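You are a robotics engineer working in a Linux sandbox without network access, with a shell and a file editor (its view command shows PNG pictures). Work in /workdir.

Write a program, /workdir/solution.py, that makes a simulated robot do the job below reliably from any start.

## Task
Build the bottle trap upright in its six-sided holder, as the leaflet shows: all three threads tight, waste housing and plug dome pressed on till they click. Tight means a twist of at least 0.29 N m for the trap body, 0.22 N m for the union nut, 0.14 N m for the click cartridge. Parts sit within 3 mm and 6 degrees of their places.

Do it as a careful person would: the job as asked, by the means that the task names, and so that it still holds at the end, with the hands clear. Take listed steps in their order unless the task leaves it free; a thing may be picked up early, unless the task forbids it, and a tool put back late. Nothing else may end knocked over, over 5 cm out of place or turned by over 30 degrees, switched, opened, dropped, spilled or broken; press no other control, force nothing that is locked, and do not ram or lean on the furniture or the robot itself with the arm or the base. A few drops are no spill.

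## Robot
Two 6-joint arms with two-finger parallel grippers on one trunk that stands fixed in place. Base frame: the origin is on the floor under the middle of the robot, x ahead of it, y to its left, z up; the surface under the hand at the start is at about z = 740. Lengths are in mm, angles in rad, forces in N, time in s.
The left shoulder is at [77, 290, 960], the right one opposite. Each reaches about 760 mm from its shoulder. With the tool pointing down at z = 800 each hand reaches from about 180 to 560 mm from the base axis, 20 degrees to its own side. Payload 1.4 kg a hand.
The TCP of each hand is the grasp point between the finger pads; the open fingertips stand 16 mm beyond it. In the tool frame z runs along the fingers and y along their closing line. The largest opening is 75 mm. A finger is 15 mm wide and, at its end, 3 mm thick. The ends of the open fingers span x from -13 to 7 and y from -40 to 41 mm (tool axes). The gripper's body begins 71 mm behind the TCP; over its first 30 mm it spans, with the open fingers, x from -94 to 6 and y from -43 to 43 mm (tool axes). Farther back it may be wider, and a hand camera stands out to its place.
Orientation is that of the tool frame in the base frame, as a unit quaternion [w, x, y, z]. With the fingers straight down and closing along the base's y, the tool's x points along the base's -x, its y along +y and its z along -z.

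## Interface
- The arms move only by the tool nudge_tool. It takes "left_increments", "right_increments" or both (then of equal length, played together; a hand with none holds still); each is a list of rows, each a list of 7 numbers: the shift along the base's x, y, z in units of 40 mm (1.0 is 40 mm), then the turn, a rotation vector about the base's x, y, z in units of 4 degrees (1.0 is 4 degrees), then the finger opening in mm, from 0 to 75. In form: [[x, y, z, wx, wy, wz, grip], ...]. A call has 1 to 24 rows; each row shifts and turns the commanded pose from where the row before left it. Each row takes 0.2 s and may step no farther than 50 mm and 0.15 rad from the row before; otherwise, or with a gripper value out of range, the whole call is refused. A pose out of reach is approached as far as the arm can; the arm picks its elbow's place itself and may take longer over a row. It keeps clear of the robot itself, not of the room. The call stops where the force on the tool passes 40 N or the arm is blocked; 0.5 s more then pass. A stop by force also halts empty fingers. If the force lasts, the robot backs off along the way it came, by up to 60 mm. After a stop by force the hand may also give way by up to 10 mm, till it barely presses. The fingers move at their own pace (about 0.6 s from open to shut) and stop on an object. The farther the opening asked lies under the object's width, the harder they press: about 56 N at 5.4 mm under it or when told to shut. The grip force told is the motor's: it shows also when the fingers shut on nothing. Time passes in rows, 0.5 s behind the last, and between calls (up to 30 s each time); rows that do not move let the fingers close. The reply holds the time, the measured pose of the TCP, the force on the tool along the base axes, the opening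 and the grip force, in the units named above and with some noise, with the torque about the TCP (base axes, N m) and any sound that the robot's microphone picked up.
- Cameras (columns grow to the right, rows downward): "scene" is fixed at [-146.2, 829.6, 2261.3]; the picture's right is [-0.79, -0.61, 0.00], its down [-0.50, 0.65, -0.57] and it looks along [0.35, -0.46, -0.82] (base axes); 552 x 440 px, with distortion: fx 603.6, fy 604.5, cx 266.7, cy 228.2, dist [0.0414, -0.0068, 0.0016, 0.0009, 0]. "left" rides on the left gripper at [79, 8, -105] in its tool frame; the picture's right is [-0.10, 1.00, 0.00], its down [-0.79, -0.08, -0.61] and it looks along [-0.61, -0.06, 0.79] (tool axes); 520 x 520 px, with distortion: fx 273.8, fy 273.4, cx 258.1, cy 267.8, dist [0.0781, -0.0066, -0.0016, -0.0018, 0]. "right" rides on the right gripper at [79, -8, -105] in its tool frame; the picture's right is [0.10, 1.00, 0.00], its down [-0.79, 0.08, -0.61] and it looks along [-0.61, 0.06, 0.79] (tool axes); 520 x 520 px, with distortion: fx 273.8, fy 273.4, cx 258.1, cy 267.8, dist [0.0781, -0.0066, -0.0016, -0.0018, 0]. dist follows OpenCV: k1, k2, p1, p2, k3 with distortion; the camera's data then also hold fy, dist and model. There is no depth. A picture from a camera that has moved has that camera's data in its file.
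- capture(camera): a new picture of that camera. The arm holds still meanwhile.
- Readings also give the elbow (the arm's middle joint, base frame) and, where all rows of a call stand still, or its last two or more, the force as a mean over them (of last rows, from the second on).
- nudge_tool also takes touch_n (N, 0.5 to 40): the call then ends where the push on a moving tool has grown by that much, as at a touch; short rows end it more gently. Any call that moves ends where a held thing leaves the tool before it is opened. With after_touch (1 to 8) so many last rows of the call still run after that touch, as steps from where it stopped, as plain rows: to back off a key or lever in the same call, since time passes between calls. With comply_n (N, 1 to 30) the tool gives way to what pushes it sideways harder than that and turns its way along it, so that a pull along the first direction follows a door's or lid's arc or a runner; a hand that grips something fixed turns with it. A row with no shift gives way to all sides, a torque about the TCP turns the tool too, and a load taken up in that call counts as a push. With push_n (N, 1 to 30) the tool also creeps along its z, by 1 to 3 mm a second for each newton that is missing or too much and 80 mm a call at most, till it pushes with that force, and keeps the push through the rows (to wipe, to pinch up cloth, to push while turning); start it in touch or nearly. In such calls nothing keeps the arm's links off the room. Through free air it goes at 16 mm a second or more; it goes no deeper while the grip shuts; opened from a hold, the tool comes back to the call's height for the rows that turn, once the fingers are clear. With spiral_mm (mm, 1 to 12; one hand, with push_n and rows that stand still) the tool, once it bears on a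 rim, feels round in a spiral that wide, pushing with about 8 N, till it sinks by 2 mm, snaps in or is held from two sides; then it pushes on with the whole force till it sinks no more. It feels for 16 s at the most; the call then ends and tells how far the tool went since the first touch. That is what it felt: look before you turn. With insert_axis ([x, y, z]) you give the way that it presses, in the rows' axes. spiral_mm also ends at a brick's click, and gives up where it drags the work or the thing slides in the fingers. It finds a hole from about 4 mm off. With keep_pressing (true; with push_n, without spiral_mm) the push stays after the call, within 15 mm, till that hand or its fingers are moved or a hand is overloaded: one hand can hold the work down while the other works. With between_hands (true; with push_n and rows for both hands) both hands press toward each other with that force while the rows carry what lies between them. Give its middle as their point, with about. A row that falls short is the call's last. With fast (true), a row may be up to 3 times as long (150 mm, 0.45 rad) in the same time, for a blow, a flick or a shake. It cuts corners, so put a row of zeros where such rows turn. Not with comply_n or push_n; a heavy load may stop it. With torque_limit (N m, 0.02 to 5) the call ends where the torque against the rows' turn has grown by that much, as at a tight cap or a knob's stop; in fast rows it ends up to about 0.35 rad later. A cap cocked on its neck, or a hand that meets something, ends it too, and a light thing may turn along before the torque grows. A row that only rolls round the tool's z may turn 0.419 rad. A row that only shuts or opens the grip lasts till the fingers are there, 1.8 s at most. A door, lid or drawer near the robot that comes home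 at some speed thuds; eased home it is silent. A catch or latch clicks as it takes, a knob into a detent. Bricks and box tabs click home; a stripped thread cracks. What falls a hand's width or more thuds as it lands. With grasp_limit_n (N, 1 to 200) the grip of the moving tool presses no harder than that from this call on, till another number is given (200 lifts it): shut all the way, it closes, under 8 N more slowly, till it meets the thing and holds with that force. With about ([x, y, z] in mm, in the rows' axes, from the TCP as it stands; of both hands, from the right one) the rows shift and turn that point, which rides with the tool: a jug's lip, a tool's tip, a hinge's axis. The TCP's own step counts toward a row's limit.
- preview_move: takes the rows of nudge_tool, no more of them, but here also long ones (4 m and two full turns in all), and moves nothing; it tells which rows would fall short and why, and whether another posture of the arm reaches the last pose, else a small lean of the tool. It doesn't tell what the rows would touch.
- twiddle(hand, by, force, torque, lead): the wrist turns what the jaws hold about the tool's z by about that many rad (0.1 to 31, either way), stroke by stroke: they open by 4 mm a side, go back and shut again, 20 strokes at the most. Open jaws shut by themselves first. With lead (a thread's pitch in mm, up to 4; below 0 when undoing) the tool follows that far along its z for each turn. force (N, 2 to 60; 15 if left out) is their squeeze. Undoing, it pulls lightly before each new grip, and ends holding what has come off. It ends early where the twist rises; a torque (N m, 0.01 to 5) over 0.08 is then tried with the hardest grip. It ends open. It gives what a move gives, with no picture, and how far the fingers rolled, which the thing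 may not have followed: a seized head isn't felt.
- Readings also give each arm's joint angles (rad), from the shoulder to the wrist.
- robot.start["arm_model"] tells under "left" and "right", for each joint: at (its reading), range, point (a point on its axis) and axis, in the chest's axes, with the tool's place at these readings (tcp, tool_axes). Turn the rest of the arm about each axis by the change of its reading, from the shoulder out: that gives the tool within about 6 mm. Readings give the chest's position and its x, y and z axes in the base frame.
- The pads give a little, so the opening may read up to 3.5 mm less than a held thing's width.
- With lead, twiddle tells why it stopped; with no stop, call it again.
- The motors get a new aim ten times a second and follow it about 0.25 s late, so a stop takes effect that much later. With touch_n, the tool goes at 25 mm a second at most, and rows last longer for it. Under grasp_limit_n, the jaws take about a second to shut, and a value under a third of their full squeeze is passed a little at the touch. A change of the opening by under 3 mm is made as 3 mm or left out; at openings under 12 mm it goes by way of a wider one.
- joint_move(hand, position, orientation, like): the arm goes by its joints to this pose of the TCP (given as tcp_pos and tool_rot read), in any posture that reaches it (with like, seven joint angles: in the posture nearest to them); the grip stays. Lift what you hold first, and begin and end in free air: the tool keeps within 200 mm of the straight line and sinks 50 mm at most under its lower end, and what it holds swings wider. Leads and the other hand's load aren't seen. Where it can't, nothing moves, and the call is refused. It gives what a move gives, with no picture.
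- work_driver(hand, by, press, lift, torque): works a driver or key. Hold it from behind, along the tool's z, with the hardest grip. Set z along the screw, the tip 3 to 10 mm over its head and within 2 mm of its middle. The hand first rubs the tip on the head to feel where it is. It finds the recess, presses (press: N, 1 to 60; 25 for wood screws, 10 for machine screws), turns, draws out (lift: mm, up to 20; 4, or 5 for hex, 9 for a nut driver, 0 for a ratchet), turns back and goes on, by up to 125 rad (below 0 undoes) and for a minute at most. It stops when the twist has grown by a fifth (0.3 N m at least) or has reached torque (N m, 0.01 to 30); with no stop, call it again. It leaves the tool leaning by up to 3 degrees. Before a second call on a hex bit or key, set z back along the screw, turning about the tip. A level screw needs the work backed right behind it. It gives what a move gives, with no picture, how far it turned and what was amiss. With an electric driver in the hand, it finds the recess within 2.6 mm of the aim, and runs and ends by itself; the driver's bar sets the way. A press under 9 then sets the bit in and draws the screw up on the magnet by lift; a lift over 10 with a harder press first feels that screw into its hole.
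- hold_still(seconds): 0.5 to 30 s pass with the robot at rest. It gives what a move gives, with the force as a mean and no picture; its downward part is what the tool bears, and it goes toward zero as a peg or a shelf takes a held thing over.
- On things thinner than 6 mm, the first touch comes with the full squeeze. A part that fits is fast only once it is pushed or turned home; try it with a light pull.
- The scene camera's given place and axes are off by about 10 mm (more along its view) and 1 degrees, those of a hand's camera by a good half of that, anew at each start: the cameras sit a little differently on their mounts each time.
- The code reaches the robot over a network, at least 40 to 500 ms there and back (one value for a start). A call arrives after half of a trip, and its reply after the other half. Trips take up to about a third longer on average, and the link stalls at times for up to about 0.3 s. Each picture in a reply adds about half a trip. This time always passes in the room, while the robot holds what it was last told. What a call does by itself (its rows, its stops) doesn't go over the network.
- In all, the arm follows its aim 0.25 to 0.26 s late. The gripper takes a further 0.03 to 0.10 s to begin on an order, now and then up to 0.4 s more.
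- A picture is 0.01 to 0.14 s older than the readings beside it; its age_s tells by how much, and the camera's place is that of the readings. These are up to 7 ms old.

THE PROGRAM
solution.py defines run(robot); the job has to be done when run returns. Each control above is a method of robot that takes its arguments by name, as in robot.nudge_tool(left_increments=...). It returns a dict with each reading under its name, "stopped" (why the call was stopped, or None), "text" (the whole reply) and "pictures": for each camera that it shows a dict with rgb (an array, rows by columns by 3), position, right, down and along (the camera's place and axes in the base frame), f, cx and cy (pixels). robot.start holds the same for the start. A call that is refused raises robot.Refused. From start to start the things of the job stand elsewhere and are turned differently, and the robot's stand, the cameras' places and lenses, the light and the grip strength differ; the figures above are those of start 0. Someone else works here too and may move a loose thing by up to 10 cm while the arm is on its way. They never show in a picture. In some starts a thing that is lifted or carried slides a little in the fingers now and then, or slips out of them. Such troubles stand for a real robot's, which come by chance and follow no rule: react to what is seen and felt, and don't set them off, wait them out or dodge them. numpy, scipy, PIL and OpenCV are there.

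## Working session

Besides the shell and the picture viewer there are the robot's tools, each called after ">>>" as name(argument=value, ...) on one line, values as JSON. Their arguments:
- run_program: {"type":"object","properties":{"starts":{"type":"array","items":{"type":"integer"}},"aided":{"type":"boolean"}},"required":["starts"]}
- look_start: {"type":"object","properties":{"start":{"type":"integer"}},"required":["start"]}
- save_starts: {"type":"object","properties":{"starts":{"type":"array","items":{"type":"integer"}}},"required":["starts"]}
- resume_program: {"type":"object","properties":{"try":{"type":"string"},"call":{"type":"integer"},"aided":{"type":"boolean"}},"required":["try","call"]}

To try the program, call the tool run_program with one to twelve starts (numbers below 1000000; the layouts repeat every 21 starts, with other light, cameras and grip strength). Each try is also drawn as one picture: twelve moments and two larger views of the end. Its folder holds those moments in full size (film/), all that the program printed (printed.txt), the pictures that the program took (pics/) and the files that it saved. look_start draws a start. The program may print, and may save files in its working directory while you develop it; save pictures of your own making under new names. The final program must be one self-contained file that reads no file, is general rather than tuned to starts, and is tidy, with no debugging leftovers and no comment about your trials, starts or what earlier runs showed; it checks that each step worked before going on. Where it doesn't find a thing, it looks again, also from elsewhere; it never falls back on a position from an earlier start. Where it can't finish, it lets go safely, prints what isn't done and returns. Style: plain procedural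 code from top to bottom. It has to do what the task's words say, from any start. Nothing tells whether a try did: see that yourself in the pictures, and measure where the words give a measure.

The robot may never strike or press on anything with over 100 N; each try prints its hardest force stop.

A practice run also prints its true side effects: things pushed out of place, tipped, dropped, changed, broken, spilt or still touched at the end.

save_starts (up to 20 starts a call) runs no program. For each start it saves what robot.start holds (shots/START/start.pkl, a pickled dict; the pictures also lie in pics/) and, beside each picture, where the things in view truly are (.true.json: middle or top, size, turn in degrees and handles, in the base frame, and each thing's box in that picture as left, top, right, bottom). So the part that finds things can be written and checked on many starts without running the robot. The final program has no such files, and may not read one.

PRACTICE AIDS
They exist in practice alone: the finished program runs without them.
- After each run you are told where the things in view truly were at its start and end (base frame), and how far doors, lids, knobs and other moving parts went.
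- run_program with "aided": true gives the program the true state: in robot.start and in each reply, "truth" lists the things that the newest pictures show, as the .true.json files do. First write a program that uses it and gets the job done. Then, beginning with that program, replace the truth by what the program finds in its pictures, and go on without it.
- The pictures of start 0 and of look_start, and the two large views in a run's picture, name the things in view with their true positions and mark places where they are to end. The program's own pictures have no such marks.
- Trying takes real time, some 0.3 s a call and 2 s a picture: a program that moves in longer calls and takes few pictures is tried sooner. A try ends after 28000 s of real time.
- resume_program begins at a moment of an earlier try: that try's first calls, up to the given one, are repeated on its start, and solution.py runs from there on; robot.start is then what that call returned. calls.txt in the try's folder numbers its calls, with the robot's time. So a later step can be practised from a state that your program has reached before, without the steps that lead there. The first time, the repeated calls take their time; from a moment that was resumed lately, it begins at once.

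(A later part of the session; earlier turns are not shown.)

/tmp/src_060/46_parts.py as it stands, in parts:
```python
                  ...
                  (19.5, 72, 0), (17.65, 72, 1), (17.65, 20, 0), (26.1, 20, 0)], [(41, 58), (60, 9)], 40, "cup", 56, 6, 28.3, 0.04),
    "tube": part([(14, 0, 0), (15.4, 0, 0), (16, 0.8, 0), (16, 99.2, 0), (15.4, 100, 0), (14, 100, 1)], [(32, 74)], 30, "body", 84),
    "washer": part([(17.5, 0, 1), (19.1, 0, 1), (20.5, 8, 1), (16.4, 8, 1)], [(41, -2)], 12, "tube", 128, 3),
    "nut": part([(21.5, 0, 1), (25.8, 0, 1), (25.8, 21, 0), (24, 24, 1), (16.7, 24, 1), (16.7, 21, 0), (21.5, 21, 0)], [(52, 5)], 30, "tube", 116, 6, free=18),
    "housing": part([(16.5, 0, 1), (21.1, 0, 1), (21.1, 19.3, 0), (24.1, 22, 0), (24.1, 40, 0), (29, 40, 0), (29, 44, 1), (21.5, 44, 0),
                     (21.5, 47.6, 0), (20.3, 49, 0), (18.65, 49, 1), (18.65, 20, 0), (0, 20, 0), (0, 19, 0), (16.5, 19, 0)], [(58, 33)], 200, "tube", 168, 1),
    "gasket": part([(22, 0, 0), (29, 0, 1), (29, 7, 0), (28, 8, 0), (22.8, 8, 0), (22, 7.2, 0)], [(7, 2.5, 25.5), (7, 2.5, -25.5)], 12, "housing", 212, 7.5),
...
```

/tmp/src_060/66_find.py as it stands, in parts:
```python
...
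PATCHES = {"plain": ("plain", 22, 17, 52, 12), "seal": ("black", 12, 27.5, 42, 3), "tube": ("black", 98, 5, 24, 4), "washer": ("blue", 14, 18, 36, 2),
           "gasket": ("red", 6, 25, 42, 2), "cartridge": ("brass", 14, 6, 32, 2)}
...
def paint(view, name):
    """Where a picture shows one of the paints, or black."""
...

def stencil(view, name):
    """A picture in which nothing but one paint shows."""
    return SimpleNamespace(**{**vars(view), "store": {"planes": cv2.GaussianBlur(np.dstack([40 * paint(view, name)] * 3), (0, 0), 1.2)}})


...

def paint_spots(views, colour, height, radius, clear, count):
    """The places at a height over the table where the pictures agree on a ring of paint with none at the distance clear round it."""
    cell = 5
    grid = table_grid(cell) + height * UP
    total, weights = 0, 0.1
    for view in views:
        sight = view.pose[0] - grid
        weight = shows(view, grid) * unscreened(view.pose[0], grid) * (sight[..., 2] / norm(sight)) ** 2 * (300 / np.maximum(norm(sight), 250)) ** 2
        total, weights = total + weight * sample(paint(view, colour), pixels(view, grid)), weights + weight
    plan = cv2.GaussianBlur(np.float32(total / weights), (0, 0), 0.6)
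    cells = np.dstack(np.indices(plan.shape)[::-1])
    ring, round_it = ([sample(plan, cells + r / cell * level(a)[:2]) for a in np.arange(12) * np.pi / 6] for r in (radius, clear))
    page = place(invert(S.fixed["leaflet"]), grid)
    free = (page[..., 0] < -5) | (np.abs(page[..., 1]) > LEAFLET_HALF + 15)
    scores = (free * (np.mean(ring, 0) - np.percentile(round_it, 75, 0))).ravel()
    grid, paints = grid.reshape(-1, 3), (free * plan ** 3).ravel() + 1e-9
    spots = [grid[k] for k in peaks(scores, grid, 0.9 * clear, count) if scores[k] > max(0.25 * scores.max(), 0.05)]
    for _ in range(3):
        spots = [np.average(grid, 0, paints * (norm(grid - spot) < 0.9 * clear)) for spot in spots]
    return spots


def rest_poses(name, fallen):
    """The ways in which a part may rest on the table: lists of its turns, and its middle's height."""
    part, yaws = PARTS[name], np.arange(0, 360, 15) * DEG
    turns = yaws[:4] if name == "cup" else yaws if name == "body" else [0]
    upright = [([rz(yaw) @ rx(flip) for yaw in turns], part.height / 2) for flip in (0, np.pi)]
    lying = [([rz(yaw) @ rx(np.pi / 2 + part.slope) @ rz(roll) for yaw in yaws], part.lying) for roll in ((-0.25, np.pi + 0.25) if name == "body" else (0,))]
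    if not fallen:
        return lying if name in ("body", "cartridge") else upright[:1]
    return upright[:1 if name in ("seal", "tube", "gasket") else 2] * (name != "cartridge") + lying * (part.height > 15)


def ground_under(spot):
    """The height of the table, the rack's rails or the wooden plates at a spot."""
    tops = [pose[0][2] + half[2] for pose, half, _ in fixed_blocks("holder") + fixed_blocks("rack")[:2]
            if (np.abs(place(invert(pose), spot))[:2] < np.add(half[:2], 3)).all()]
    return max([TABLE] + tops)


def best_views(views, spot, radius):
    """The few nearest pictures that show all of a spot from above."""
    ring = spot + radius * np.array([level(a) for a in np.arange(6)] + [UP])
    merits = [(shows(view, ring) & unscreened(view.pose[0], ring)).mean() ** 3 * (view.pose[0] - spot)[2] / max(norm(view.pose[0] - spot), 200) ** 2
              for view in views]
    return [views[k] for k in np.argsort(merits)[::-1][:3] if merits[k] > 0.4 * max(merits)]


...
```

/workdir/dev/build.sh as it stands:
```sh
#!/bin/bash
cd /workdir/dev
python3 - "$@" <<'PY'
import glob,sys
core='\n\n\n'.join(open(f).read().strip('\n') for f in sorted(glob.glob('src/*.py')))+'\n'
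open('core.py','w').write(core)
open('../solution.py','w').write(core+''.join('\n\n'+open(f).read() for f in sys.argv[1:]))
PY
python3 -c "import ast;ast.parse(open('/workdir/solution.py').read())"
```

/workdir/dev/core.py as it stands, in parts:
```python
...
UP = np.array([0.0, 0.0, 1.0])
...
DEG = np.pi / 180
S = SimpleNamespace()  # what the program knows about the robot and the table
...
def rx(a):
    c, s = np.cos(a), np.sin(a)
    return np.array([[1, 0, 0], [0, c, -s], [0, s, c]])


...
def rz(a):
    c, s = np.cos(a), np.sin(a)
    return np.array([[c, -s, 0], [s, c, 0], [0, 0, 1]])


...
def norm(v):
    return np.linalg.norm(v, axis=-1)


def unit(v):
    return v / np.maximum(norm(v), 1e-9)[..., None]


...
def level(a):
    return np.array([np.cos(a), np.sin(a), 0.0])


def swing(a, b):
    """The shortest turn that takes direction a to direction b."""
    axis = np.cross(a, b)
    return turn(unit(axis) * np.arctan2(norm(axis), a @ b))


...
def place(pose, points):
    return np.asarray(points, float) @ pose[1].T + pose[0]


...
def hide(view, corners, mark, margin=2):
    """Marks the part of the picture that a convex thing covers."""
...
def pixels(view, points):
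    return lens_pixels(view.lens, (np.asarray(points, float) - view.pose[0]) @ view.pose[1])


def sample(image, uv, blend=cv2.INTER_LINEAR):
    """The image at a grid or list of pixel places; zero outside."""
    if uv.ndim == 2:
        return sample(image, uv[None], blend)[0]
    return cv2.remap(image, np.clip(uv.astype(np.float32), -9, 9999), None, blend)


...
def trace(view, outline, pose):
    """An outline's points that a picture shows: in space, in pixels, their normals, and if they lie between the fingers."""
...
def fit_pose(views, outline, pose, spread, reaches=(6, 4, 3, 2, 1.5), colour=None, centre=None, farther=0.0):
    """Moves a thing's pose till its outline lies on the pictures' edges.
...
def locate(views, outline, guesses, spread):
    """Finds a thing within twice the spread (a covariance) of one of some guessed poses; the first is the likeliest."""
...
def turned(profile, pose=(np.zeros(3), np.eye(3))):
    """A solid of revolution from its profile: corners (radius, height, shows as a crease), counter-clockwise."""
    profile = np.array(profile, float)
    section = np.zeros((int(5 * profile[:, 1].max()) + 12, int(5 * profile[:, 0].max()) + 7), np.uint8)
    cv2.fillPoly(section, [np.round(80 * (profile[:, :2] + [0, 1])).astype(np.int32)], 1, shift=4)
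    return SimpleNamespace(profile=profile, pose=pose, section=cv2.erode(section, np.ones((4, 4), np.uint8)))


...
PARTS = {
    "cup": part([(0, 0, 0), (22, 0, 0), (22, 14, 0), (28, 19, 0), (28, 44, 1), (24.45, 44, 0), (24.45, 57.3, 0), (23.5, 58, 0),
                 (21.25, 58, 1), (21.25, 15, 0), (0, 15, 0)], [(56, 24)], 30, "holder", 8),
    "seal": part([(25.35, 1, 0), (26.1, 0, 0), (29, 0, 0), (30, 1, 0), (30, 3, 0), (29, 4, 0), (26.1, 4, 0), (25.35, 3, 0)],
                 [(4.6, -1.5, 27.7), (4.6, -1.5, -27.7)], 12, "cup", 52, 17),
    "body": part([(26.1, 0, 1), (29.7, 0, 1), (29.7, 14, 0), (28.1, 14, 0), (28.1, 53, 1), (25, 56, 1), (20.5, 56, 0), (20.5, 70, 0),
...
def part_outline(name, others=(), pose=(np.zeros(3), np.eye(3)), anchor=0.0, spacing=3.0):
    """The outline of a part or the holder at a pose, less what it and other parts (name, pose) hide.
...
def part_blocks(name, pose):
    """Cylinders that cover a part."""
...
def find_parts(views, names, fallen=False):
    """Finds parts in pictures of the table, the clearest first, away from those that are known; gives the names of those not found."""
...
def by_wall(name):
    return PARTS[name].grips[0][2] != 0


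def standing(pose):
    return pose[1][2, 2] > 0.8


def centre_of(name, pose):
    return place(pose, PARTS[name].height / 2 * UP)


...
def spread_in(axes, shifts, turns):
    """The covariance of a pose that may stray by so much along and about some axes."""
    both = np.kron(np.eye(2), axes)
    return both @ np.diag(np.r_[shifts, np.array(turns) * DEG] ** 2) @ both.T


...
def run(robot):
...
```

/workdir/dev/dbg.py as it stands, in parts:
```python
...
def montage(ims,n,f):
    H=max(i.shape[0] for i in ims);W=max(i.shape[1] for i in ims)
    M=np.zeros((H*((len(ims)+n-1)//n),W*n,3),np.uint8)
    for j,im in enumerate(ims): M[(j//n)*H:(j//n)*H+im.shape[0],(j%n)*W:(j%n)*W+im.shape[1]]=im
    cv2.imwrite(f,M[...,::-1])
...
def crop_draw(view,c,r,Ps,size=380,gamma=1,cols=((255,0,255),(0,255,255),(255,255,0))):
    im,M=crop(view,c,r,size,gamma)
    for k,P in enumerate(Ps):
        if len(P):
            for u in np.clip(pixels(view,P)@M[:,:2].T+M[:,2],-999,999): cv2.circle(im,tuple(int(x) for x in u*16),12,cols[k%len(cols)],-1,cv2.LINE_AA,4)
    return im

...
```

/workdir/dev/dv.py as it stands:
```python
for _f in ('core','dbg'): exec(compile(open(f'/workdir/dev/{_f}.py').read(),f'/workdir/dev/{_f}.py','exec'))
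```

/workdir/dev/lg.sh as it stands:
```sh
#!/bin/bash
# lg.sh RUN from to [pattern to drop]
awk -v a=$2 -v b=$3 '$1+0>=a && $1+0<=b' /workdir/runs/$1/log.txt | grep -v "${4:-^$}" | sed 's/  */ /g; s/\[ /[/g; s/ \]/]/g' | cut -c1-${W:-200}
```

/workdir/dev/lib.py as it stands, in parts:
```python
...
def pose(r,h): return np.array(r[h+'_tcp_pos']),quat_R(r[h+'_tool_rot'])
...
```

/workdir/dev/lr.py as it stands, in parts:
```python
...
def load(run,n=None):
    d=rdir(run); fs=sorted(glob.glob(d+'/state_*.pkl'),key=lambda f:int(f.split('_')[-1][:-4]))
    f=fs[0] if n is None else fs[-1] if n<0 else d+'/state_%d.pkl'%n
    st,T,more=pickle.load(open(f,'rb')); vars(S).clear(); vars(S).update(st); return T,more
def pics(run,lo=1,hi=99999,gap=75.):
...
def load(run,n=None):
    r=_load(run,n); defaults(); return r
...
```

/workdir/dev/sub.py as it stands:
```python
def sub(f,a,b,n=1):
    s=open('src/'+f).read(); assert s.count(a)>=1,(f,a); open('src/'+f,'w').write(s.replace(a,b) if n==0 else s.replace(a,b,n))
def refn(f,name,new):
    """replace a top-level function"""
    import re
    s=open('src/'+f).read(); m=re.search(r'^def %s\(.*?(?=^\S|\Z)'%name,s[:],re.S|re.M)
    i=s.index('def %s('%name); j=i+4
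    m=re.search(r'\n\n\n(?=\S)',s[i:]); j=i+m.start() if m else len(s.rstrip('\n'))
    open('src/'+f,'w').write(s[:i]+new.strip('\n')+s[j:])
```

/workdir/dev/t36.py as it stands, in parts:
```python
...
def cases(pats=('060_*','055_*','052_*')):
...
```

```bash
cd /workdir/dev; export OMP_NUM_THREADS=1; ./build.sh >/dev/null; cat > t38.py <<'E'
import sys; A=sys.argv[1:]; sys.argv=sys.argv[:1]
exec(open('t36.py').read().split("if __name__")[0])
F=[]; _fr=fit_resting
def fit_resting(views,name,spot,turns,*a):
    f=_fr(views,name,spot,turns,*a); F.append(f); return f
for i,c in enumerate(cases(('060_*','055_*'))):
    tag='%s:%d'%(c.run[-2:],c.k)
    if not (tag in A or c.name in A or A[0] in '01' and i%2==int(A[0])): continue
    load(c.run,c.k); S.places.pop(c.name,None); V=pics(c.run,c.k+1,c.ends[min(1,len(c.ends)-1)]); F.clear(); t=time.time()
    m=find_parts(V,[c.name],True); G=sorted([f for f in F if f.score],key=lambda f:-f.score)
    print(tag,'%-9s'%c.name,'tilt',int(c.t[3]),len(V),'MISS' if m else '',' | '.join('%.2f d%.0f t%.0f'%(f.score,norm(centre_of(c.name,f.pose)[:2]-c.t[:2]),np.arccos(f.pose[1][2,2].clip(-1,1))/DEG) for f in G[:4]),'(%d, %.0fs)'%(len(F),time.time()-t),flush=True)
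E
(python3 t38.py 0 > o1.txt 2>&1 &  python3 t38.py 1 > o2.txt 2>&1; wait); cat o1.txt o2.txt | sort -k2,2 -s
```

```text
85:243 body      tilt 92 2  0.72 d7 t93 | 0.58 d7 t93 | 0.38 d244 t0 | 0.36 d252 t180 (36, 13s)
93:482 body      tilt 92 2  0.72 d8 t92 | 0.71 d8 t92 | 0.66 d8 t92 | 0.65 d8 t92 (28, 14s)
86:287 body      tilt 92 2  0.53 d2 t93 | 0.50 d2 t93 | 0.28 d7 t0 | 0.28 d176 t180 (48, 22s)
88:270 body      tilt 0 2  0.65 d7 t0 | 0.64 d7 t0 | 0.43 d237 t92 | 0.41 d237 t90 (36, 16s)
91:241 body      tilt 92 2  0.62 d10 t92 | 0.47 d10 t92 | 0.25 d137 t93 | 0.25 d119 t0 (48, 24s)
93:458 body      tilt 92 2  0.63 d9 t92 | 0.62 d8 t93 | 0.44 d8 t93 | 0.44 d406 t91 (36, 14s)
93:504 body      tilt 92 2  0.72 d9 t93 | 0.72 d9 t93 | 0.72 d9 t93 | 0.64 d10 t93 (24, 13s)
95:258 body      tilt 92 2  0.72 d7 t93 | 0.61 d7 t93 | 0.31 d328 t92 | 0.30 d329 t92 (24, 9s)
85:1193 cartridge tilt 90 2  0.48 d1 t90 | 0.47 d1 t90 (2, 1s)
91:1003 cartridge tilt 90 2  0.53 d4 t90 | 0.53 d4 t90 (2, 1s)
84:108 cup       tilt 22 6 MISS 0.32 d366 t91 | 0.28 d2 t0 | 0.27 d9 t90 | 0.27 d5 t180 (27, 17s)
87:135 cup       tilt 0 2  0.69 d0 t0 | 0.44 d0 t180 | 0.29 d315 t180 | 0.26 d302 t91 (18, 7s)
89:155 cup       tilt 179 2  0.71 d17 t180 | 0.36 d16 t0 | 0.32 d273 t180 | 0.31 d276 t91 (18, 7s)
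94:101 cup       tilt 90 2  0.37 d5 t90 | 0.27 d277 t90 | 0.27 d353 t90 | 0.26 d281 t90 (24, 10s)
85:103 cup       tilt 0 2  0.54 d1 t0 | 0.45 d1 t180 | 0.32 d143 t90 | 0.32 d232 t90 (27, 9s)
87:157 cup       tilt 82 2  0.48 d232 t90 | 0.45 d243 t91 | 0.45 d1 t87 | 0.42 d234 t180 (27, 9s)
88:101 cup       tilt 0 2  0.71 d2 t0 | 0.46 d2 t180 | 0.31 d174 t91 | 0.30 d174 t91 (21, 8s)
90:98 cup       tilt 72 2  0.42 d4 t90 | 0.36 d322 t0 | 0.34 d314 t89 | 0.31 d239 t90 (24, 9s)
93:136 cup       tilt 90 2  0.64 d2 t89 | 0.37 d222 t91 | 0.34 d4 t180 | 0.31 d259 t90 (24, 8s)
95:99 cup       tilt 0 2  0.51 d183 t91 | 0.50 d183 t90 | 0.50 d183 t90 | 0.36 d33 t180 (24, 8s)
91:1283 dome      tilt 0 2  0.60 d2 t0 | 0.52 d3 t180 | 0.36 d189 t90 | 0.31 d231 t91 (15, 3s)
53:910 dome      tilt 0 2  0.58 d2 t0 | 0.51 d2 t180 | 0.36 d260 t0 | 0.35 d261 t180 (12, 3s)
85:1466 dome      tilt 0 2  0.58 d1 t0 | 0.50 d1 t180 | 0.26 d291 t90 | 0.25 d16 t89 (15, 4s)
73:960 dome      tilt 0 2  0.57 d2 t0 | 0.49 d2 t180 | 0.24 d84 t90 | 0.23 d221 t92 (21, 7s)
85:979 gasket    tilt 169 2  0.41 d2 t0 | 0.38 d2 t0 (2, 1s)
91:831 gasket    tilt 0 2  0.65 d0 t0 (1, 1s)
95:746 housing   tilt 180 2  0.68 d3 t180 | 0.53 d406 t90 | 0.44 d480 t91 | 0.32 d11 t0 (33, 11s)
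85:835 housing   tilt 180 2  0.74 d4 t180 | 0.73 d4 t180 | 0.35 d6 t90 | 0.35 d6 t90 (24, 7s)
86:855 housing   tilt 0 2  0.58 d3 t0 | 0.38 d304 t180 | 0.34 d208 t91 | 0.33 d303 t90 (27, 7s)
86:705 nut       tilt 0 2  0.41 d3 t0 | 0.30 d177 t90 | 0.27 d8 t180 | 0.22 d245 t0 (12, 2s)
91:614 nut       tilt 0 2  0.66 d4 t0 | 0.39 d5 t180 | 0.34 d272 t89 | 0.27 d17 t91 (9, 2s)
93:785 nut       tilt 0 6 MISS 0.35 d318 t90 | 0.34 d270 t93 | 0.27 d234 t90 | 0.26 d319 t0 (24, 11s)
95:599 nut       tilt 0 2  0.59 d0 t0 | 0.59 d0 t0 | 0.59 d0 t0 | 0.37 d4 t180 (30, 11s)
86:156 seal      tilt 9 2  0.42 d3 t0 | 0.39 d4 t0 (2, 1s)
88:184 seal      tilt 165 2  0.37 d7 t0 (1, 1s)
90:279 seal      tilt 14 2  0.41 d4 t0 (1, 1s)
91:161 seal      tilt 15 2  0.37 d1 t0 | 0.21 d337 t0 | 0.20 d247 t0 (3, 1s)
93:269 seal      tilt 0 2  0.68 d4 t0 | 0.14 d133 t0 (2, 1s)
95:194 seal      tilt 17 2  0.43 d4 t0 (1, 1s)
92:174 seal      tilt 180 2  0.70 d1 t0 | 0.38 d236 t0 (2, 1s)
85:1091 strainer  tilt 0 2  0.54 d3 t0 | 0.33 d10 t180 | 0.29 d16 t91 | 0.27 d185 t90 (21, 6s)
47:779 strainer  tilt 180 2  0.69 d2 t180 | 0.55 d355 t180 | 0.44 d364 t90 | 0.38 d372 t0 (6, 2s)
86:433 tube      tilt 90 2  0.55 d1 t90 | 0.37 d12 t90 | 0.36 d88 t91 | 0.24 d200 t0 (11, 5s)
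87:442 tube      tilt 90 2  0.46 d313 t90 | 0.38 d318 t88 | 0.36 d160 t0 | 0.34 d6 t89 (12, 5s)
88:392 tube      tilt 90 2  0.68 d4 t90 | 0.57 d5 t89 | 0.42 d215 t90 | 0.31 d104 t90 (12, 5s)
92:467 tube      tilt 90 2  0.56 d2 t91 | 0.34 d19 t89 | 0.34 d262 t90 | 0.31 d152 t90 (11, 6s)
95:383 tube      tilt 90 2  0.56 d2 t90 | 0.54 d2 t90 | 0.44 d315 t90 | 0.34 d281 t91 (13, 6s)
85:363 tube      tilt 0 2  0.51 d2 t0 | 0.43 d279 t90 | 0.29 d242 t89 | 0.29 d50 t90 (9, 5s)
90:547 tube      tilt 90 2  0.37 d320 t90 | 0.31 d329 t91 | 0.30 d345 t0 | 0.29 d195 t0 (10, 5s)
85:438 washer    tilt 0 2  0.73 d1 t0 | 0.53 d0 t180 (2, 1s)
91:476 washer    tilt 0 2  0.81 d1 t0 | 0.80 d1 t0 | 0.40 d4 t180 | 0.39 d4 t180 (4, 1s)
93:685 washer    tilt 0 2  0.68 d3 t0 | 0.47 d8 t180 (2, 1s)
86:549 washer    tilt 180 2  0.48 d2 t0 | 0.34 d5 t180 (2, 1s)
88:509 washer    tilt 180 2  0.53 d1 t0 | 0.53 d1 t0 | 0.51 d2 t180 | 0.51 d2 t180 (4, 1s)
```

```bash
cd /workdir/dev; export OMP_NUM_THREADS=1; W=150 ./lg.sh 060_start86 549 580 'reg |see ' | head -14; cat > t39.py <<'E'
exec(open('lr.py').read())
ims=[]
for run,k,lo,hi,c in (('060_start86',549,553,570,[526,-70,744]),('060_start85',438,442,460,[544,-216,744])):
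    load(run,k); V=pics(run,lo,hi,59.); print([v.k for v in V])
    for v in V[:3]:
        best=None
        for flip in (0,np.pi):
            f=locate([v],part_outline('washer',anchor=4),[(np.array(c,float),rx(flip))],spread_in(np.eye(3),[7,7,2],[.3,.3,.01])); print(v.k,flip>0,'%.2f'%f.support,f.count,f.pose[0])
        ims.append(crop_draw(v,f.pose[0],30,[],size=420))
montage(ims,3,'a.png')
E
python3 t39.py
```

```text
 549 !! None heard: thud
 549 DROPPED washer 1 12 [475. -88. 932.]
 549 TROUBLE the washer was dropped
 549 ===== build_in washer t845 cpu197
 549 FIND AGAIN washer [475. -88. 932.] T[washer [526.0, -70.0] yaw 13.0 tilt 179 z [740.0, 749.0]]
 553 found 2 missing [] washer 0.48[523. -71. 744.]
 553 found again [523. -71. 740.] [-0. 0. 1.] T[washer [526.0, -70.0] yaw 13.0 tilt 180 z [740.0, 748.0]]
 553 direct washer 35 0.11
 553 ===== shift_part washer t848 cpu201
 553 move washer 0.00 [400. -400. 740.]
 553 take washer right 0 [15. 48. 0.] q2 1.93
 557 resting washer 14 0.46/122 [0.9 -1.4 -0.3] [-0. 0. -0.] T[washer [526.0, -70.0] yaw 13.0 tilt 180 z [740.0, 748.0]]
 566 resting washer 4 0.27/73 [-0.2 0.2 -1.4] [-0. 0. -0.] T[washer [526.0, -70.0] yaw 13.0 tilt 180 z [740.0, 748.0]]
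 571 held washer 0.78/73 [3.2 0. -2.5] [-0. 1.8 0.] gap 40.2 T[washer [503.0, -82.0] yaw 12.0 tilt 180 z [778.0, 787.0]]
[553, 557, 566]
553 False 0.44 128 [522.18 -71.97 743.68]
553 True 0.37 134 [520.58 -71.   743.4 ]
557 False 0.45 122 [525.96 -70.49 742.78]
557 True 0.57 124 [526.28 -70.04 742.78]
566 False 0.32 73 [523.77 -68.72 741.81]
566 True 0.35 73 [527.46 -80.   743.55]
[442, 445, 450, 451, 455]
442 False 0.67 128 [ 543.84 -215.95  742.87]
442 True 0.57 132 [ 545.23 -218.12  743.31]
445 False 0.72 124 [ 547.88 -217.15  742.53]
445 True 0.41 126 [ 546.52 -214.81  742.3 ]
450 False 0.45 111 [ 544.85 -214.88  740.97]
450 True 0.58 113 [ 543.72 -215.22  740.63]
```

View /workdir/dev/a.png

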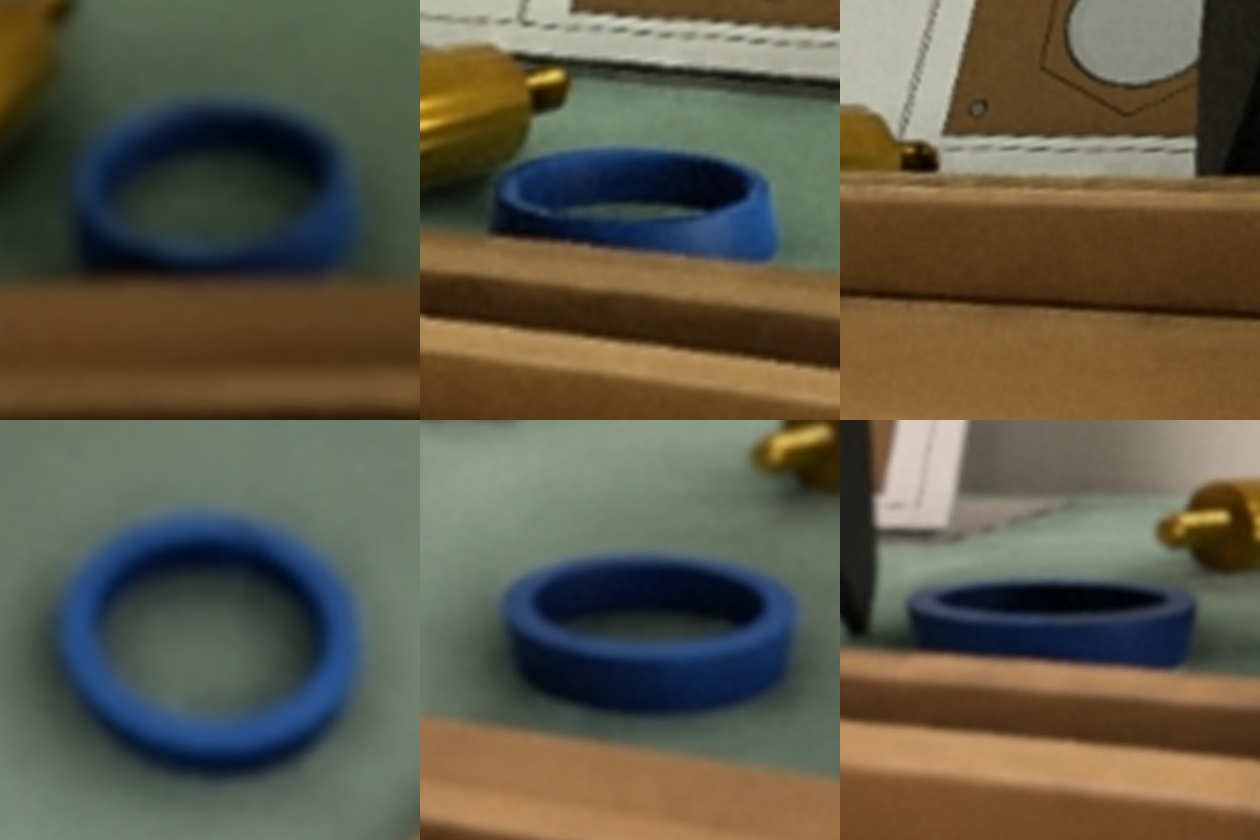

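```bash
cd /workdir/dev; export OMP_NUM_THREADS=1; cat > t39.py <<'E'
exec(open('lr.py').read())
D=[]
for run,k,lo,hi,c in (('060_start86',549,550,557,[526,-70,744]),('060_start88',509,510,513,[499,-116,750]),('060_start85',438,439,445,[544,-216,744]),('060_start91',476,477,484,[554,-172,744]),('060_start93',685,686,693,[598,-80,744])):
    load(run,k); V=pics(run,lo,hi,59.); D+=[(run[-2:],v,c) for v in V]
P=[(17.5,19.1,16.4),(16.4,19.1,16.4),(16.4,18.5,16.4),(16.2,18,16.2),(16.4,17.5,16.4)]
print(P)
for run,v,c in D:
    out=[]
    for a,b,d in P:
        PARTS['washer'].pieces=[turned([(a,0,1),(b,0,1),(20.5,8,1),(d,8,1)])]
        out.append('/'.join('%.2f'%locate([v],part_outline('washer',anchor=4),[(np.array(c,float),rx(flip))],spread_in(np.eye(3),[7,7,2],[.3,.3,.01])).support for flip in (0,np.pi)))
    print(run,v.k,'d%.0f'%norm(v.pose[0]-c),'el%.0f'%(np.arcsin(unit(v.pose[0]-c)[2])/DEG),*out,sep='  ')
E
python3 t39.py
```

```text
[(17.5, 19.1, 16.4), (16.4, 19.1, 16.4), (16.4, 18.5, 16.4), (16.2, 18, 16.2), (16.4, 17.5, 16.4)]
86  551  d317  el48  0.51/0.37  0.51/0.50  0.50/0.47  0.51/0.48  0.52/0.53
86  553  d340  el34  0.44/0.37  0.40/0.42  0.37/0.40  0.40/0.40  0.35/0.45
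86  557  d189  el17  0.45/0.57  0.42/0.61  0.42/0.62  0.43/0.60  0.44/0.63
88  511  d312  el47  0.52/0.51  0.53/0.58  0.47/0.55  0.46/0.57  0.50/0.62
88  513  d312  el37  0.50/0.52  0.56/0.65  0.54/0.63  0.52/0.60  0.53/0.65
85  440  d296  el52  0.79/0.56  0.71/0.48  0.77/0.53  0.79/0.51  0.71/0.48
85  442  d318  el48  0.67/0.57  0.64/0.52  0.70/0.55  0.76/0.56  0.72/0.54
85  445  d191  el21  0.72/0.41  0.67/0.51  0.64/0.52  0.63/0.55  0.55/0.65
91  478  d373  el30  0.76/0.49  0.72/0.49  0.74/0.48  0.74/0.48  0.69/0.48
91  480  d236  el53  0.88/0.37  0.79/0.44  0.76/0.38  0.73/0.33  0.74/0.38
93  687  d372  el39  0.67/0.47  0.65/0.48  0.68/0.48  0.69/0.50  0.66/0.50
93  689  d385  el30  0.69/0.50  0.68/0.45  0.70/0.48  0.70/0.49  0.67/0.49
93  693  d184  el21  0.82/0.43  0.79/0.46  0.73/0.47  0.67/0.50  0.64/0.55
```

```bash
cd /workdir/dev; export OMP_NUM_THREADS=1; python3 t10.py 0 3 5 7 12 13 > mk1.txt 2>&1; cat > e.tmp.py <<'E'
exec(open('sub.py').read())
sub('46_parts.py','[(17.5, 0, 1), (19.1, 0, 1), (20.5, 8, 1), (16.4, 8, 1)]','[(16.7, 0, 1), (18.9, 0, 1), (20.5, 8, 1), (16.4, 8, 1)]')
sub('46_parts.py','[(32, 74)], 30, "body", 84)','[(32, 74), (32, 15), (32, 42)], 30, "body", 84)')
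sub('46_parts.py','[(58, 33)], 200, "tube", 168, 1),','[(58, 33)], 200, "tube", 168, 1, 25.4, -0.19),')
sub('66_find.py','''def stencil(view, name):''','''def colour_of(name):
    return PATCHES.get(name, PATCHES["plain"])[0]


def unexplained(view, colour, known):
    """Where a picture shows a paint, but not on one of the known parts."""
    mask = SimpleNamespace(**{**vars(view), "hidden": paint(view, colour)})
    for name in (name for name in known if colour in (colour_of(name), "plain")):
        for pose, (radius, _, half), _ in part_blocks(name, S.places[name]):
            hide(mask, place(pose, [radius * level(a) + z * UP for a in np.arange(8) * np.pi / 4 for z in (-half, half)]), 0)
    return mask.hidden


def stencil(view, name):''')
sub('66_find.py','def paint_spots(views, colour,','def paint_spots(views, known, colour,')
sub('66_find.py','sample(paint(view, colour), pixels(view, grid))','sample(unexplained(view, colour, known), pixels(view, grid))')
refn('66_find.py','rest_poses','''
def rest_poses(name, fallen):
    """The ways in which a part may rest on the table: its turns, its middle's height, and by how many degrees its lean may differ."""
    part, yaws = PARTS[name], np.arange(0, 360, 15) * DEG
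    turns = yaws[:4] if name == "cup" else yaws if name == "body" else [0]
    upright = [([rz(yaw) @ rx(flip) for yaw in turns], part.height / 2, 0.5) for flip in (0, np.pi)]
    lying = [([rz(yaw) @ rx(np.pi / 2 + part.slope) @ rz(roll) for yaw in yaws], part.lying, 7 if name == "cartridge" else 4 if fallen else 2)
             for roll in ((-0.25, np.pi + 0.25) if name == "body" else (0,))]
    leaning = [([swing(UP, UP + 0.35 * level(yaw)) for yaw in yaws[::3]], 0.47 * part.height + 0.3 * part.radius, 7)]
    if not fallen:
        return lying if name in ("body", "cartridge") else upright[:1]
    if name == "cartridge":
        return lying
    return upright[:1 if by_wall(name) or name == "tube" else 2] + lying * (part.height > 15) + leaning * (part.height < 60)
''')
refn('66_find.py','fit_resting','''
def fit_resting(views, name, spot, turns, height, lean):
    """Fits a part that rests in one of some turns with its middle near a spot."""
    part = PARTS[name]
    middle = np.array([*spot[:2], ground_under(spot) + height])
    views = best_views(views, middle, part.radius)
    if not views:
        return SimpleNamespace(score=0)
    spread = spread_in(np.eye(3), [7, 7, max(2, 0.7 * lean)], [lean, lean, 8 if len(turns) > 1 else 0.01])
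    outline = part_outline(name, anchor=part.height / 2, spacing=4)
    fit = locate(views, outline, [(middle, R) for R in turns], spread)
    alone = [fit_pose([view], outline, fit.pose, [2] * 3 + [DEG] * 3, (3, 1.5)) for view in views]
    fit.score = np.average([own.support for own in alone], weights=[own.count + 1 for own in alone]) - 0.005 * fit.strayed
    fit.score -= 0.06 * (lean > 1 and standing(fit.pose))
    fit.pose = place(fit.pose, -part.height / 2 * UP), fit.pose[1]
    return fit
''')
refn('66_find.py','find_parts','''
def find_parts(views, names, fallen=False, least=0.35):
    """Finds parts in pictures of the table, the clearest first, away from those that are known; gives the names of those not found."""
    finds, sought, known = [], {}, [name for name in S.places if name not in names]
    for name in names:
        for rest in rest_poses(name, fallen):
            patch = PATCHES[name if name in PATCHES and (name != "tube" or rest[1] > PARTS[name].radius) else "plain"]
            sought.setdefault(patch, []).append((name, rest))
    for patch, rests in sought.items():
        for spot in paint_spots(views, known, *patch):
            if all(norm((spot - centre_of(other, S.places[other]))[:2]) > 15 for other in known):
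                finds += [(fit_resting(views, name, spot, *rest), name) for name, rest in rests]
            for view in views:
                view.store.clear()
    missing = list(names)
    for fit, name in sorted(finds, key=lambda find: -find[0].score):
        alike = [centre_of(other, pose) for other, pose in S.places.items() if other not in missing and colour_of(other) == colour_of(name)]
        if name in missing and fit.score > least and all(norm((centre_of(name, fit.pose) - at)[:2]) > 35 for at in alike):
            S.places[name] = fit.pose
            missing.remove(name)
    return missing
''')
E
python3 e.tmp.py; ./build.sh >/dev/null; (python3 t38.py 0 > o1.txt 2>&1 &  python3 t38.py 1 > o2.txt 2>&1; wait); cat o1.txt o2.txt | sort -k2,2 -s | cut -c1-150
```

```text
85:243 body      tilt 92 2  0.73 d7 t94 | 0.72 d7 t94 | 0.58 d7 t94 | 0.58 d7 t94 (36, 18s)
93:482 body      tilt 92 2  0.72 d8 t92 | 0.71 d8 t92 | 0.66 d8 t92 | 0.65 d8 t92 (20, 12s)
86:287 body      tilt 92 2  0.56 d2 t93 | 0.54 d2 t93 | 0.53 d2 t93 | 0.51 d2 t93 (48, 26s)
88:270 body      tilt 0 2  0.64 d7 t0 | 0.64 d7 t0 | 0.33 d271 t92 | 0.31 d299 t94 (28, 14s)
91:241 body      tilt 92 2  0.55 d8 t91 | 0.40 d8 t91 | 0.25 d119 t0 | 0.25 d137 t93 (32, 19s)
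93:458 body      tilt 92 2  0.65 d9 t92 | 0.63 d9 t93 | 0.46 d406 t91 | 0.46 d9 t93 (32, 15s)
93:504 body      tilt 92 2  0.72 d9 t93 | 0.72 d9 t93 | 0.64 d10 t93 | 0.64 d10 t93 (16, 8s)
95:258 body      tilt 92 2  0.73 d7 t93 | 0.61 d8 t93 | 0.29 d342 t96 | 0.27 d13 t94 (20, 8s)
85:1193 cartridge tilt 90 2  0.48 d1 t90 | 0.47 d1 t90 (2, 1s)
91:1003 cartridge tilt 90 2  0.53 d4 t90 | 0.53 d4 t90 (2, 1s)
84:108 cup       tilt 22 6  0.62 d2 t21 | 0.62 d2 t21 | 0.29 d11 t91 | 0.29 d12 t91 (40, 30s)
87:135 cup       tilt 0 2  0.69 d0 t0 | 0.44 d0 t180 | 0.27 d302 t91 | 0.26 d3 t88 (20, 10s)
89:155 cup       tilt 179 2  0.71 d17 t180 | 0.37 d277 t92 | 0.36 d16 t0 | 0.27 d289 t91 (32, 14s)
94:101 cup       tilt 90 2  0.57 d3 t90 | 0.28 d281 t90 | 0.27 d353 t91 | 0.27 d274 t91 (32, 13s)
85:103 cup       tilt 0 2  0.54 d1 t0 | 0.45 d1 t180 | 0.33 d232 t91 | 0.33 d141 t90 (32, 12s)
87:157 cup       tilt 82 2  0.54 d2 t82 | 0.29 d251 t89 | 0.24 d244 t90 | 0.23 d261 t90 (20, 9s)
88:101 cup       tilt 0 2  0.71 d2 t0 | 0.46 d2 t180 | 0.33 d174 t90 | 0.29 d151 t180 (24, 10s)
90:98 cup       tilt 72 2  0.43 d4 t88 | 0.30 d10 t180 | 0.30 d233 t89 | 0.30 d204 t93 (24, 12s)
93:136 cup       tilt 90 2  0.77 d2 t89 | 0.35 d7 t180 | 0.34 d258 t92 | 0.29 d6 t0 (24, 9s)
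95:99 cup       tilt 0 2  0.44 d20 t87 | 0.43 d4 t0 | 0.40 d20 t88 | 0.38 d3 t180 (36, 13s)
91:1283 dome      tilt 0 2  0.60 d2 t0 | 0.52 d3 t180 | 0.42 d243 t28 | 0.42 d2 t11 (8, 2s)
53:910 dome      tilt 0 2  0.58 d2 t0 | 0.51 d2 t180 | 0.45 d2 t10 | 0.43 d332 t27 (16, 3s)
85:1466 dome      tilt 0 2  0.58 d1 t0 | 0.50 d1 t180 | 0.35 d2 t9 | 0.26 d15 t88 (20, 6s)
73:960 dome      tilt 0 2  0.57 d2 t0 | 0.49 d2 t180 | 0.38 d4 t9 | 0.31 d203 t28 (28, 9s)
85:979 gasket    tilt 169 2  0.64 d2 t11 | 0.41 d2 t0 | 0.38 d2 t0 | 0.24 d15 t22 (4, 2s)
91:831 gasket    tilt 0 2  0.65 d0 t0 | 0.47 d1 t9 (2, 1s)
95:746 housing   tilt 180 2  0.68 d3 t180 | 0.37 d490 t20 | 0.34 d483 t79 | 0.32 d11 t0 (36, 12s)
85:835 housing   tilt 180 2  0.74 d4 t180 | 0.73 d4 t180 | 0.34 d9 t21 | 0.34 d9 t21 (24, 8s)
86:855 housing   tilt 0 2  0.58 d3 t0 | 0.38 d304 t180 | 0.38 d230 t77 | 0.31 d2 t180 (36, 11s)
86:705 nut       tilt 0 2  0.41 d3 t0 | 0.32 d177 t92 | 0.31 d211 t94 | 0.27 d8 t180 (16, 4s)
91:614 nut       tilt 0 2  0.66 d4 t0 | 0.56 d4 t1 | 0.39 d5 t180 | 0.35 d273 t89 (12, 3s)
93:785 nut       tilt 0 6  0.55 d1 t0 | 0.35 d0 t5 | 0.33 d286 t93 | 0.32 d278 t87 (32, 16s)
95:599 nut       tilt 0 2  0.59 d0 t0 | 0.59 d0 t0 | 0.59 d0 t0 | 0.50 d1 t2 (48, 15s)
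86:156 seal      tilt 9 2  0.65 d3 t10 | 0.48 d2 t13 | 0.42 d3 t0 | 0.39 d4 t0 (4, 2s)
88:184 seal      tilt 165 2  0.72 d2 t15 | 0.37 d7 t0 (2, 1s)
90:279 seal      tilt 14 2  0.81 d2 t15 | 0.41 d4 t0 (2, 1s)
91:161 seal      tilt 15 2  0.82 d1 t16 | 0.37 d1 t0 | 0.34 d250 t23 | 0.21 d337 t0 (6, 2s)
93:269 seal      tilt 0 2  0.68 d4 t0 | 0.34 d5 t12 | 0.14 d133 t0 | 0.10 d140 t22 (4, 2s)
95:194 seal      tilt 17 2  0.81 d3 t16 | 0.43 d4 t0 (2, 1s)
92:174 seal      tilt 180 2  0.70 d1 t0 | 0.41 d218 t20 | 0.38 d236 t0 | 0.37 d7 t13 (4, 1s)
85:1091 strainer  tilt 0 2  0.54 d3 t0 | 0.33 d10 t180 | 0.32 d15 t96 | 0.31 d181 t86 (20, 6s)
47:779 strainer  tilt 180 2  0.69 d2 t180 | 0.37 d13 t0 | 0.33 d13 t89 | 0.30 d15 t17 (4, 2s)
86:433 tube      tilt 90 2  0.57 d1 t90 | 0.44 d265 t91 | 0.42 d254 t90 | 0.39 d12 t89 (16, 9s)
87:442 tube      tilt 90 2  0.49 d308 t91 | 0.38 d319 t88 | 0.37 d3 t91 | 0.36 d160 t0 (13, 6s)
88:392 tube      tilt 90 2  0.68 d4 t90 | 0.67 d430 t91 | 0.57 d5 t89 | 0.56 d5 t90 (14, 7s)
92:467 tube      tilt 90 2  0.56 d2 t91 | 0.37 d18 t92 | 0.37 d136 t90 | 0.27 d70 t90 (10, 6s)
95:383 tube      tilt 90 2  0.68 d3 t89 | 0.53 d2 t90 | 0.39 d476 t90 | 0.38 d296 t91 (15, 6s)
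85:363 tube      tilt 0 2  0.51 d2 t0 | 0.42 d405 t90 | 0.34 d63 t90 | 0.29 d240 t89 (10, 6s)
90:547 tube      tilt 90 2  0.39 d293 t88 | 0.32 d336 t90 | 0.31 d38 t95 | 0.31 d330 t91 (11, 5s)
85:438 washer    tilt 0 2  0.71 d1 t0 | 0.51 d0 t180 | 0.50 d0 t10 (3, 1s)
91:476 washer    tilt 0 2  0.78 d1 t0 | 0.78 d1 t0 | 0.42 d2 t11 | 0.42 d3 t11 (6, 2s)
93:685 washer    tilt 0 2  0.68 d3 t0 | 0.42 d9 t180 | 0.36 d4 t10 (3, 1s)
86:549 washer    tilt 180 2  0.46 d2 t0 | 0.44 d1 t180 | 0.32 d4 t11 (3, 1s)
88:509 washer    tilt 180 2  0.61 d2 t180 | 0.61 d2 t180 | 0.53 d2 t0 | 0.53 d2 t0 (6, 2s)
```

```bash
cd /workdir/dev; export OMP_NUM_THREADS=1; cat > t40.py <<'E'
import sys; A=sys.argv[1:]; sys.argv=sys.argv[:1]
exec(open('t36.py').read().split("if __name__")[0])
F=[]; _fr=fit_resting
def fit_resting(views,name,spot,turns,*a):
    f=_fr(views,name,spot,turns,*a); F.append(f); return f
ims=[]
for i,c in enumerate(cases(('060_*','055_*'))):
    tag='%s:%d'%(c.run[-2:],c.k)
    if tag not in A: continue
    load(c.run,c.k); S.places.pop(c.name,None); V=pics(c.run,c.k+1,c.ends[min(1,len(c.ends)-1)]); F.clear()
    find_parts(V,[c.name],True); G=sorted([f for f in F if f.score],key=lambda f:-f.score)
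    mid=np.r_[c.t[:2],756]; W=best_views(V,mid,20)
    for v in (W*2)[:2]: ims.append(crop_draw(v,mid,75,[],size=260))
    ims.append(crop_draw(SimpleNamespace(**{**vars(W[0]),'rgb':np.uint8(np.dstack([paint(W[0],'plain')*255,paint(W[0],'black')*255,paint(W[0],'table')*128]))}),mid,75,[],size=260))
    for f in [f for f in G if norm(centre_of(c.name,f.pose)[:2]-c.t[:2])>30][:2]:
        m=centre_of(c.name,f.pose); v=best_views(V,m,20)[0]; im=crop_draw(v,m,75,[trace(v,part_outline(c.name),f.pose)[0]],size=260); cv2.putText(im,'%.2f %s'%(f.score,m.round()),(3,14),0,.5,(255,255,0),1); ims.append(im)
montage(ims,5,'a.png')
E
python3 t40.py 86:433 87:442 88:392 90:547 95:383
```

```text
(no output)
```

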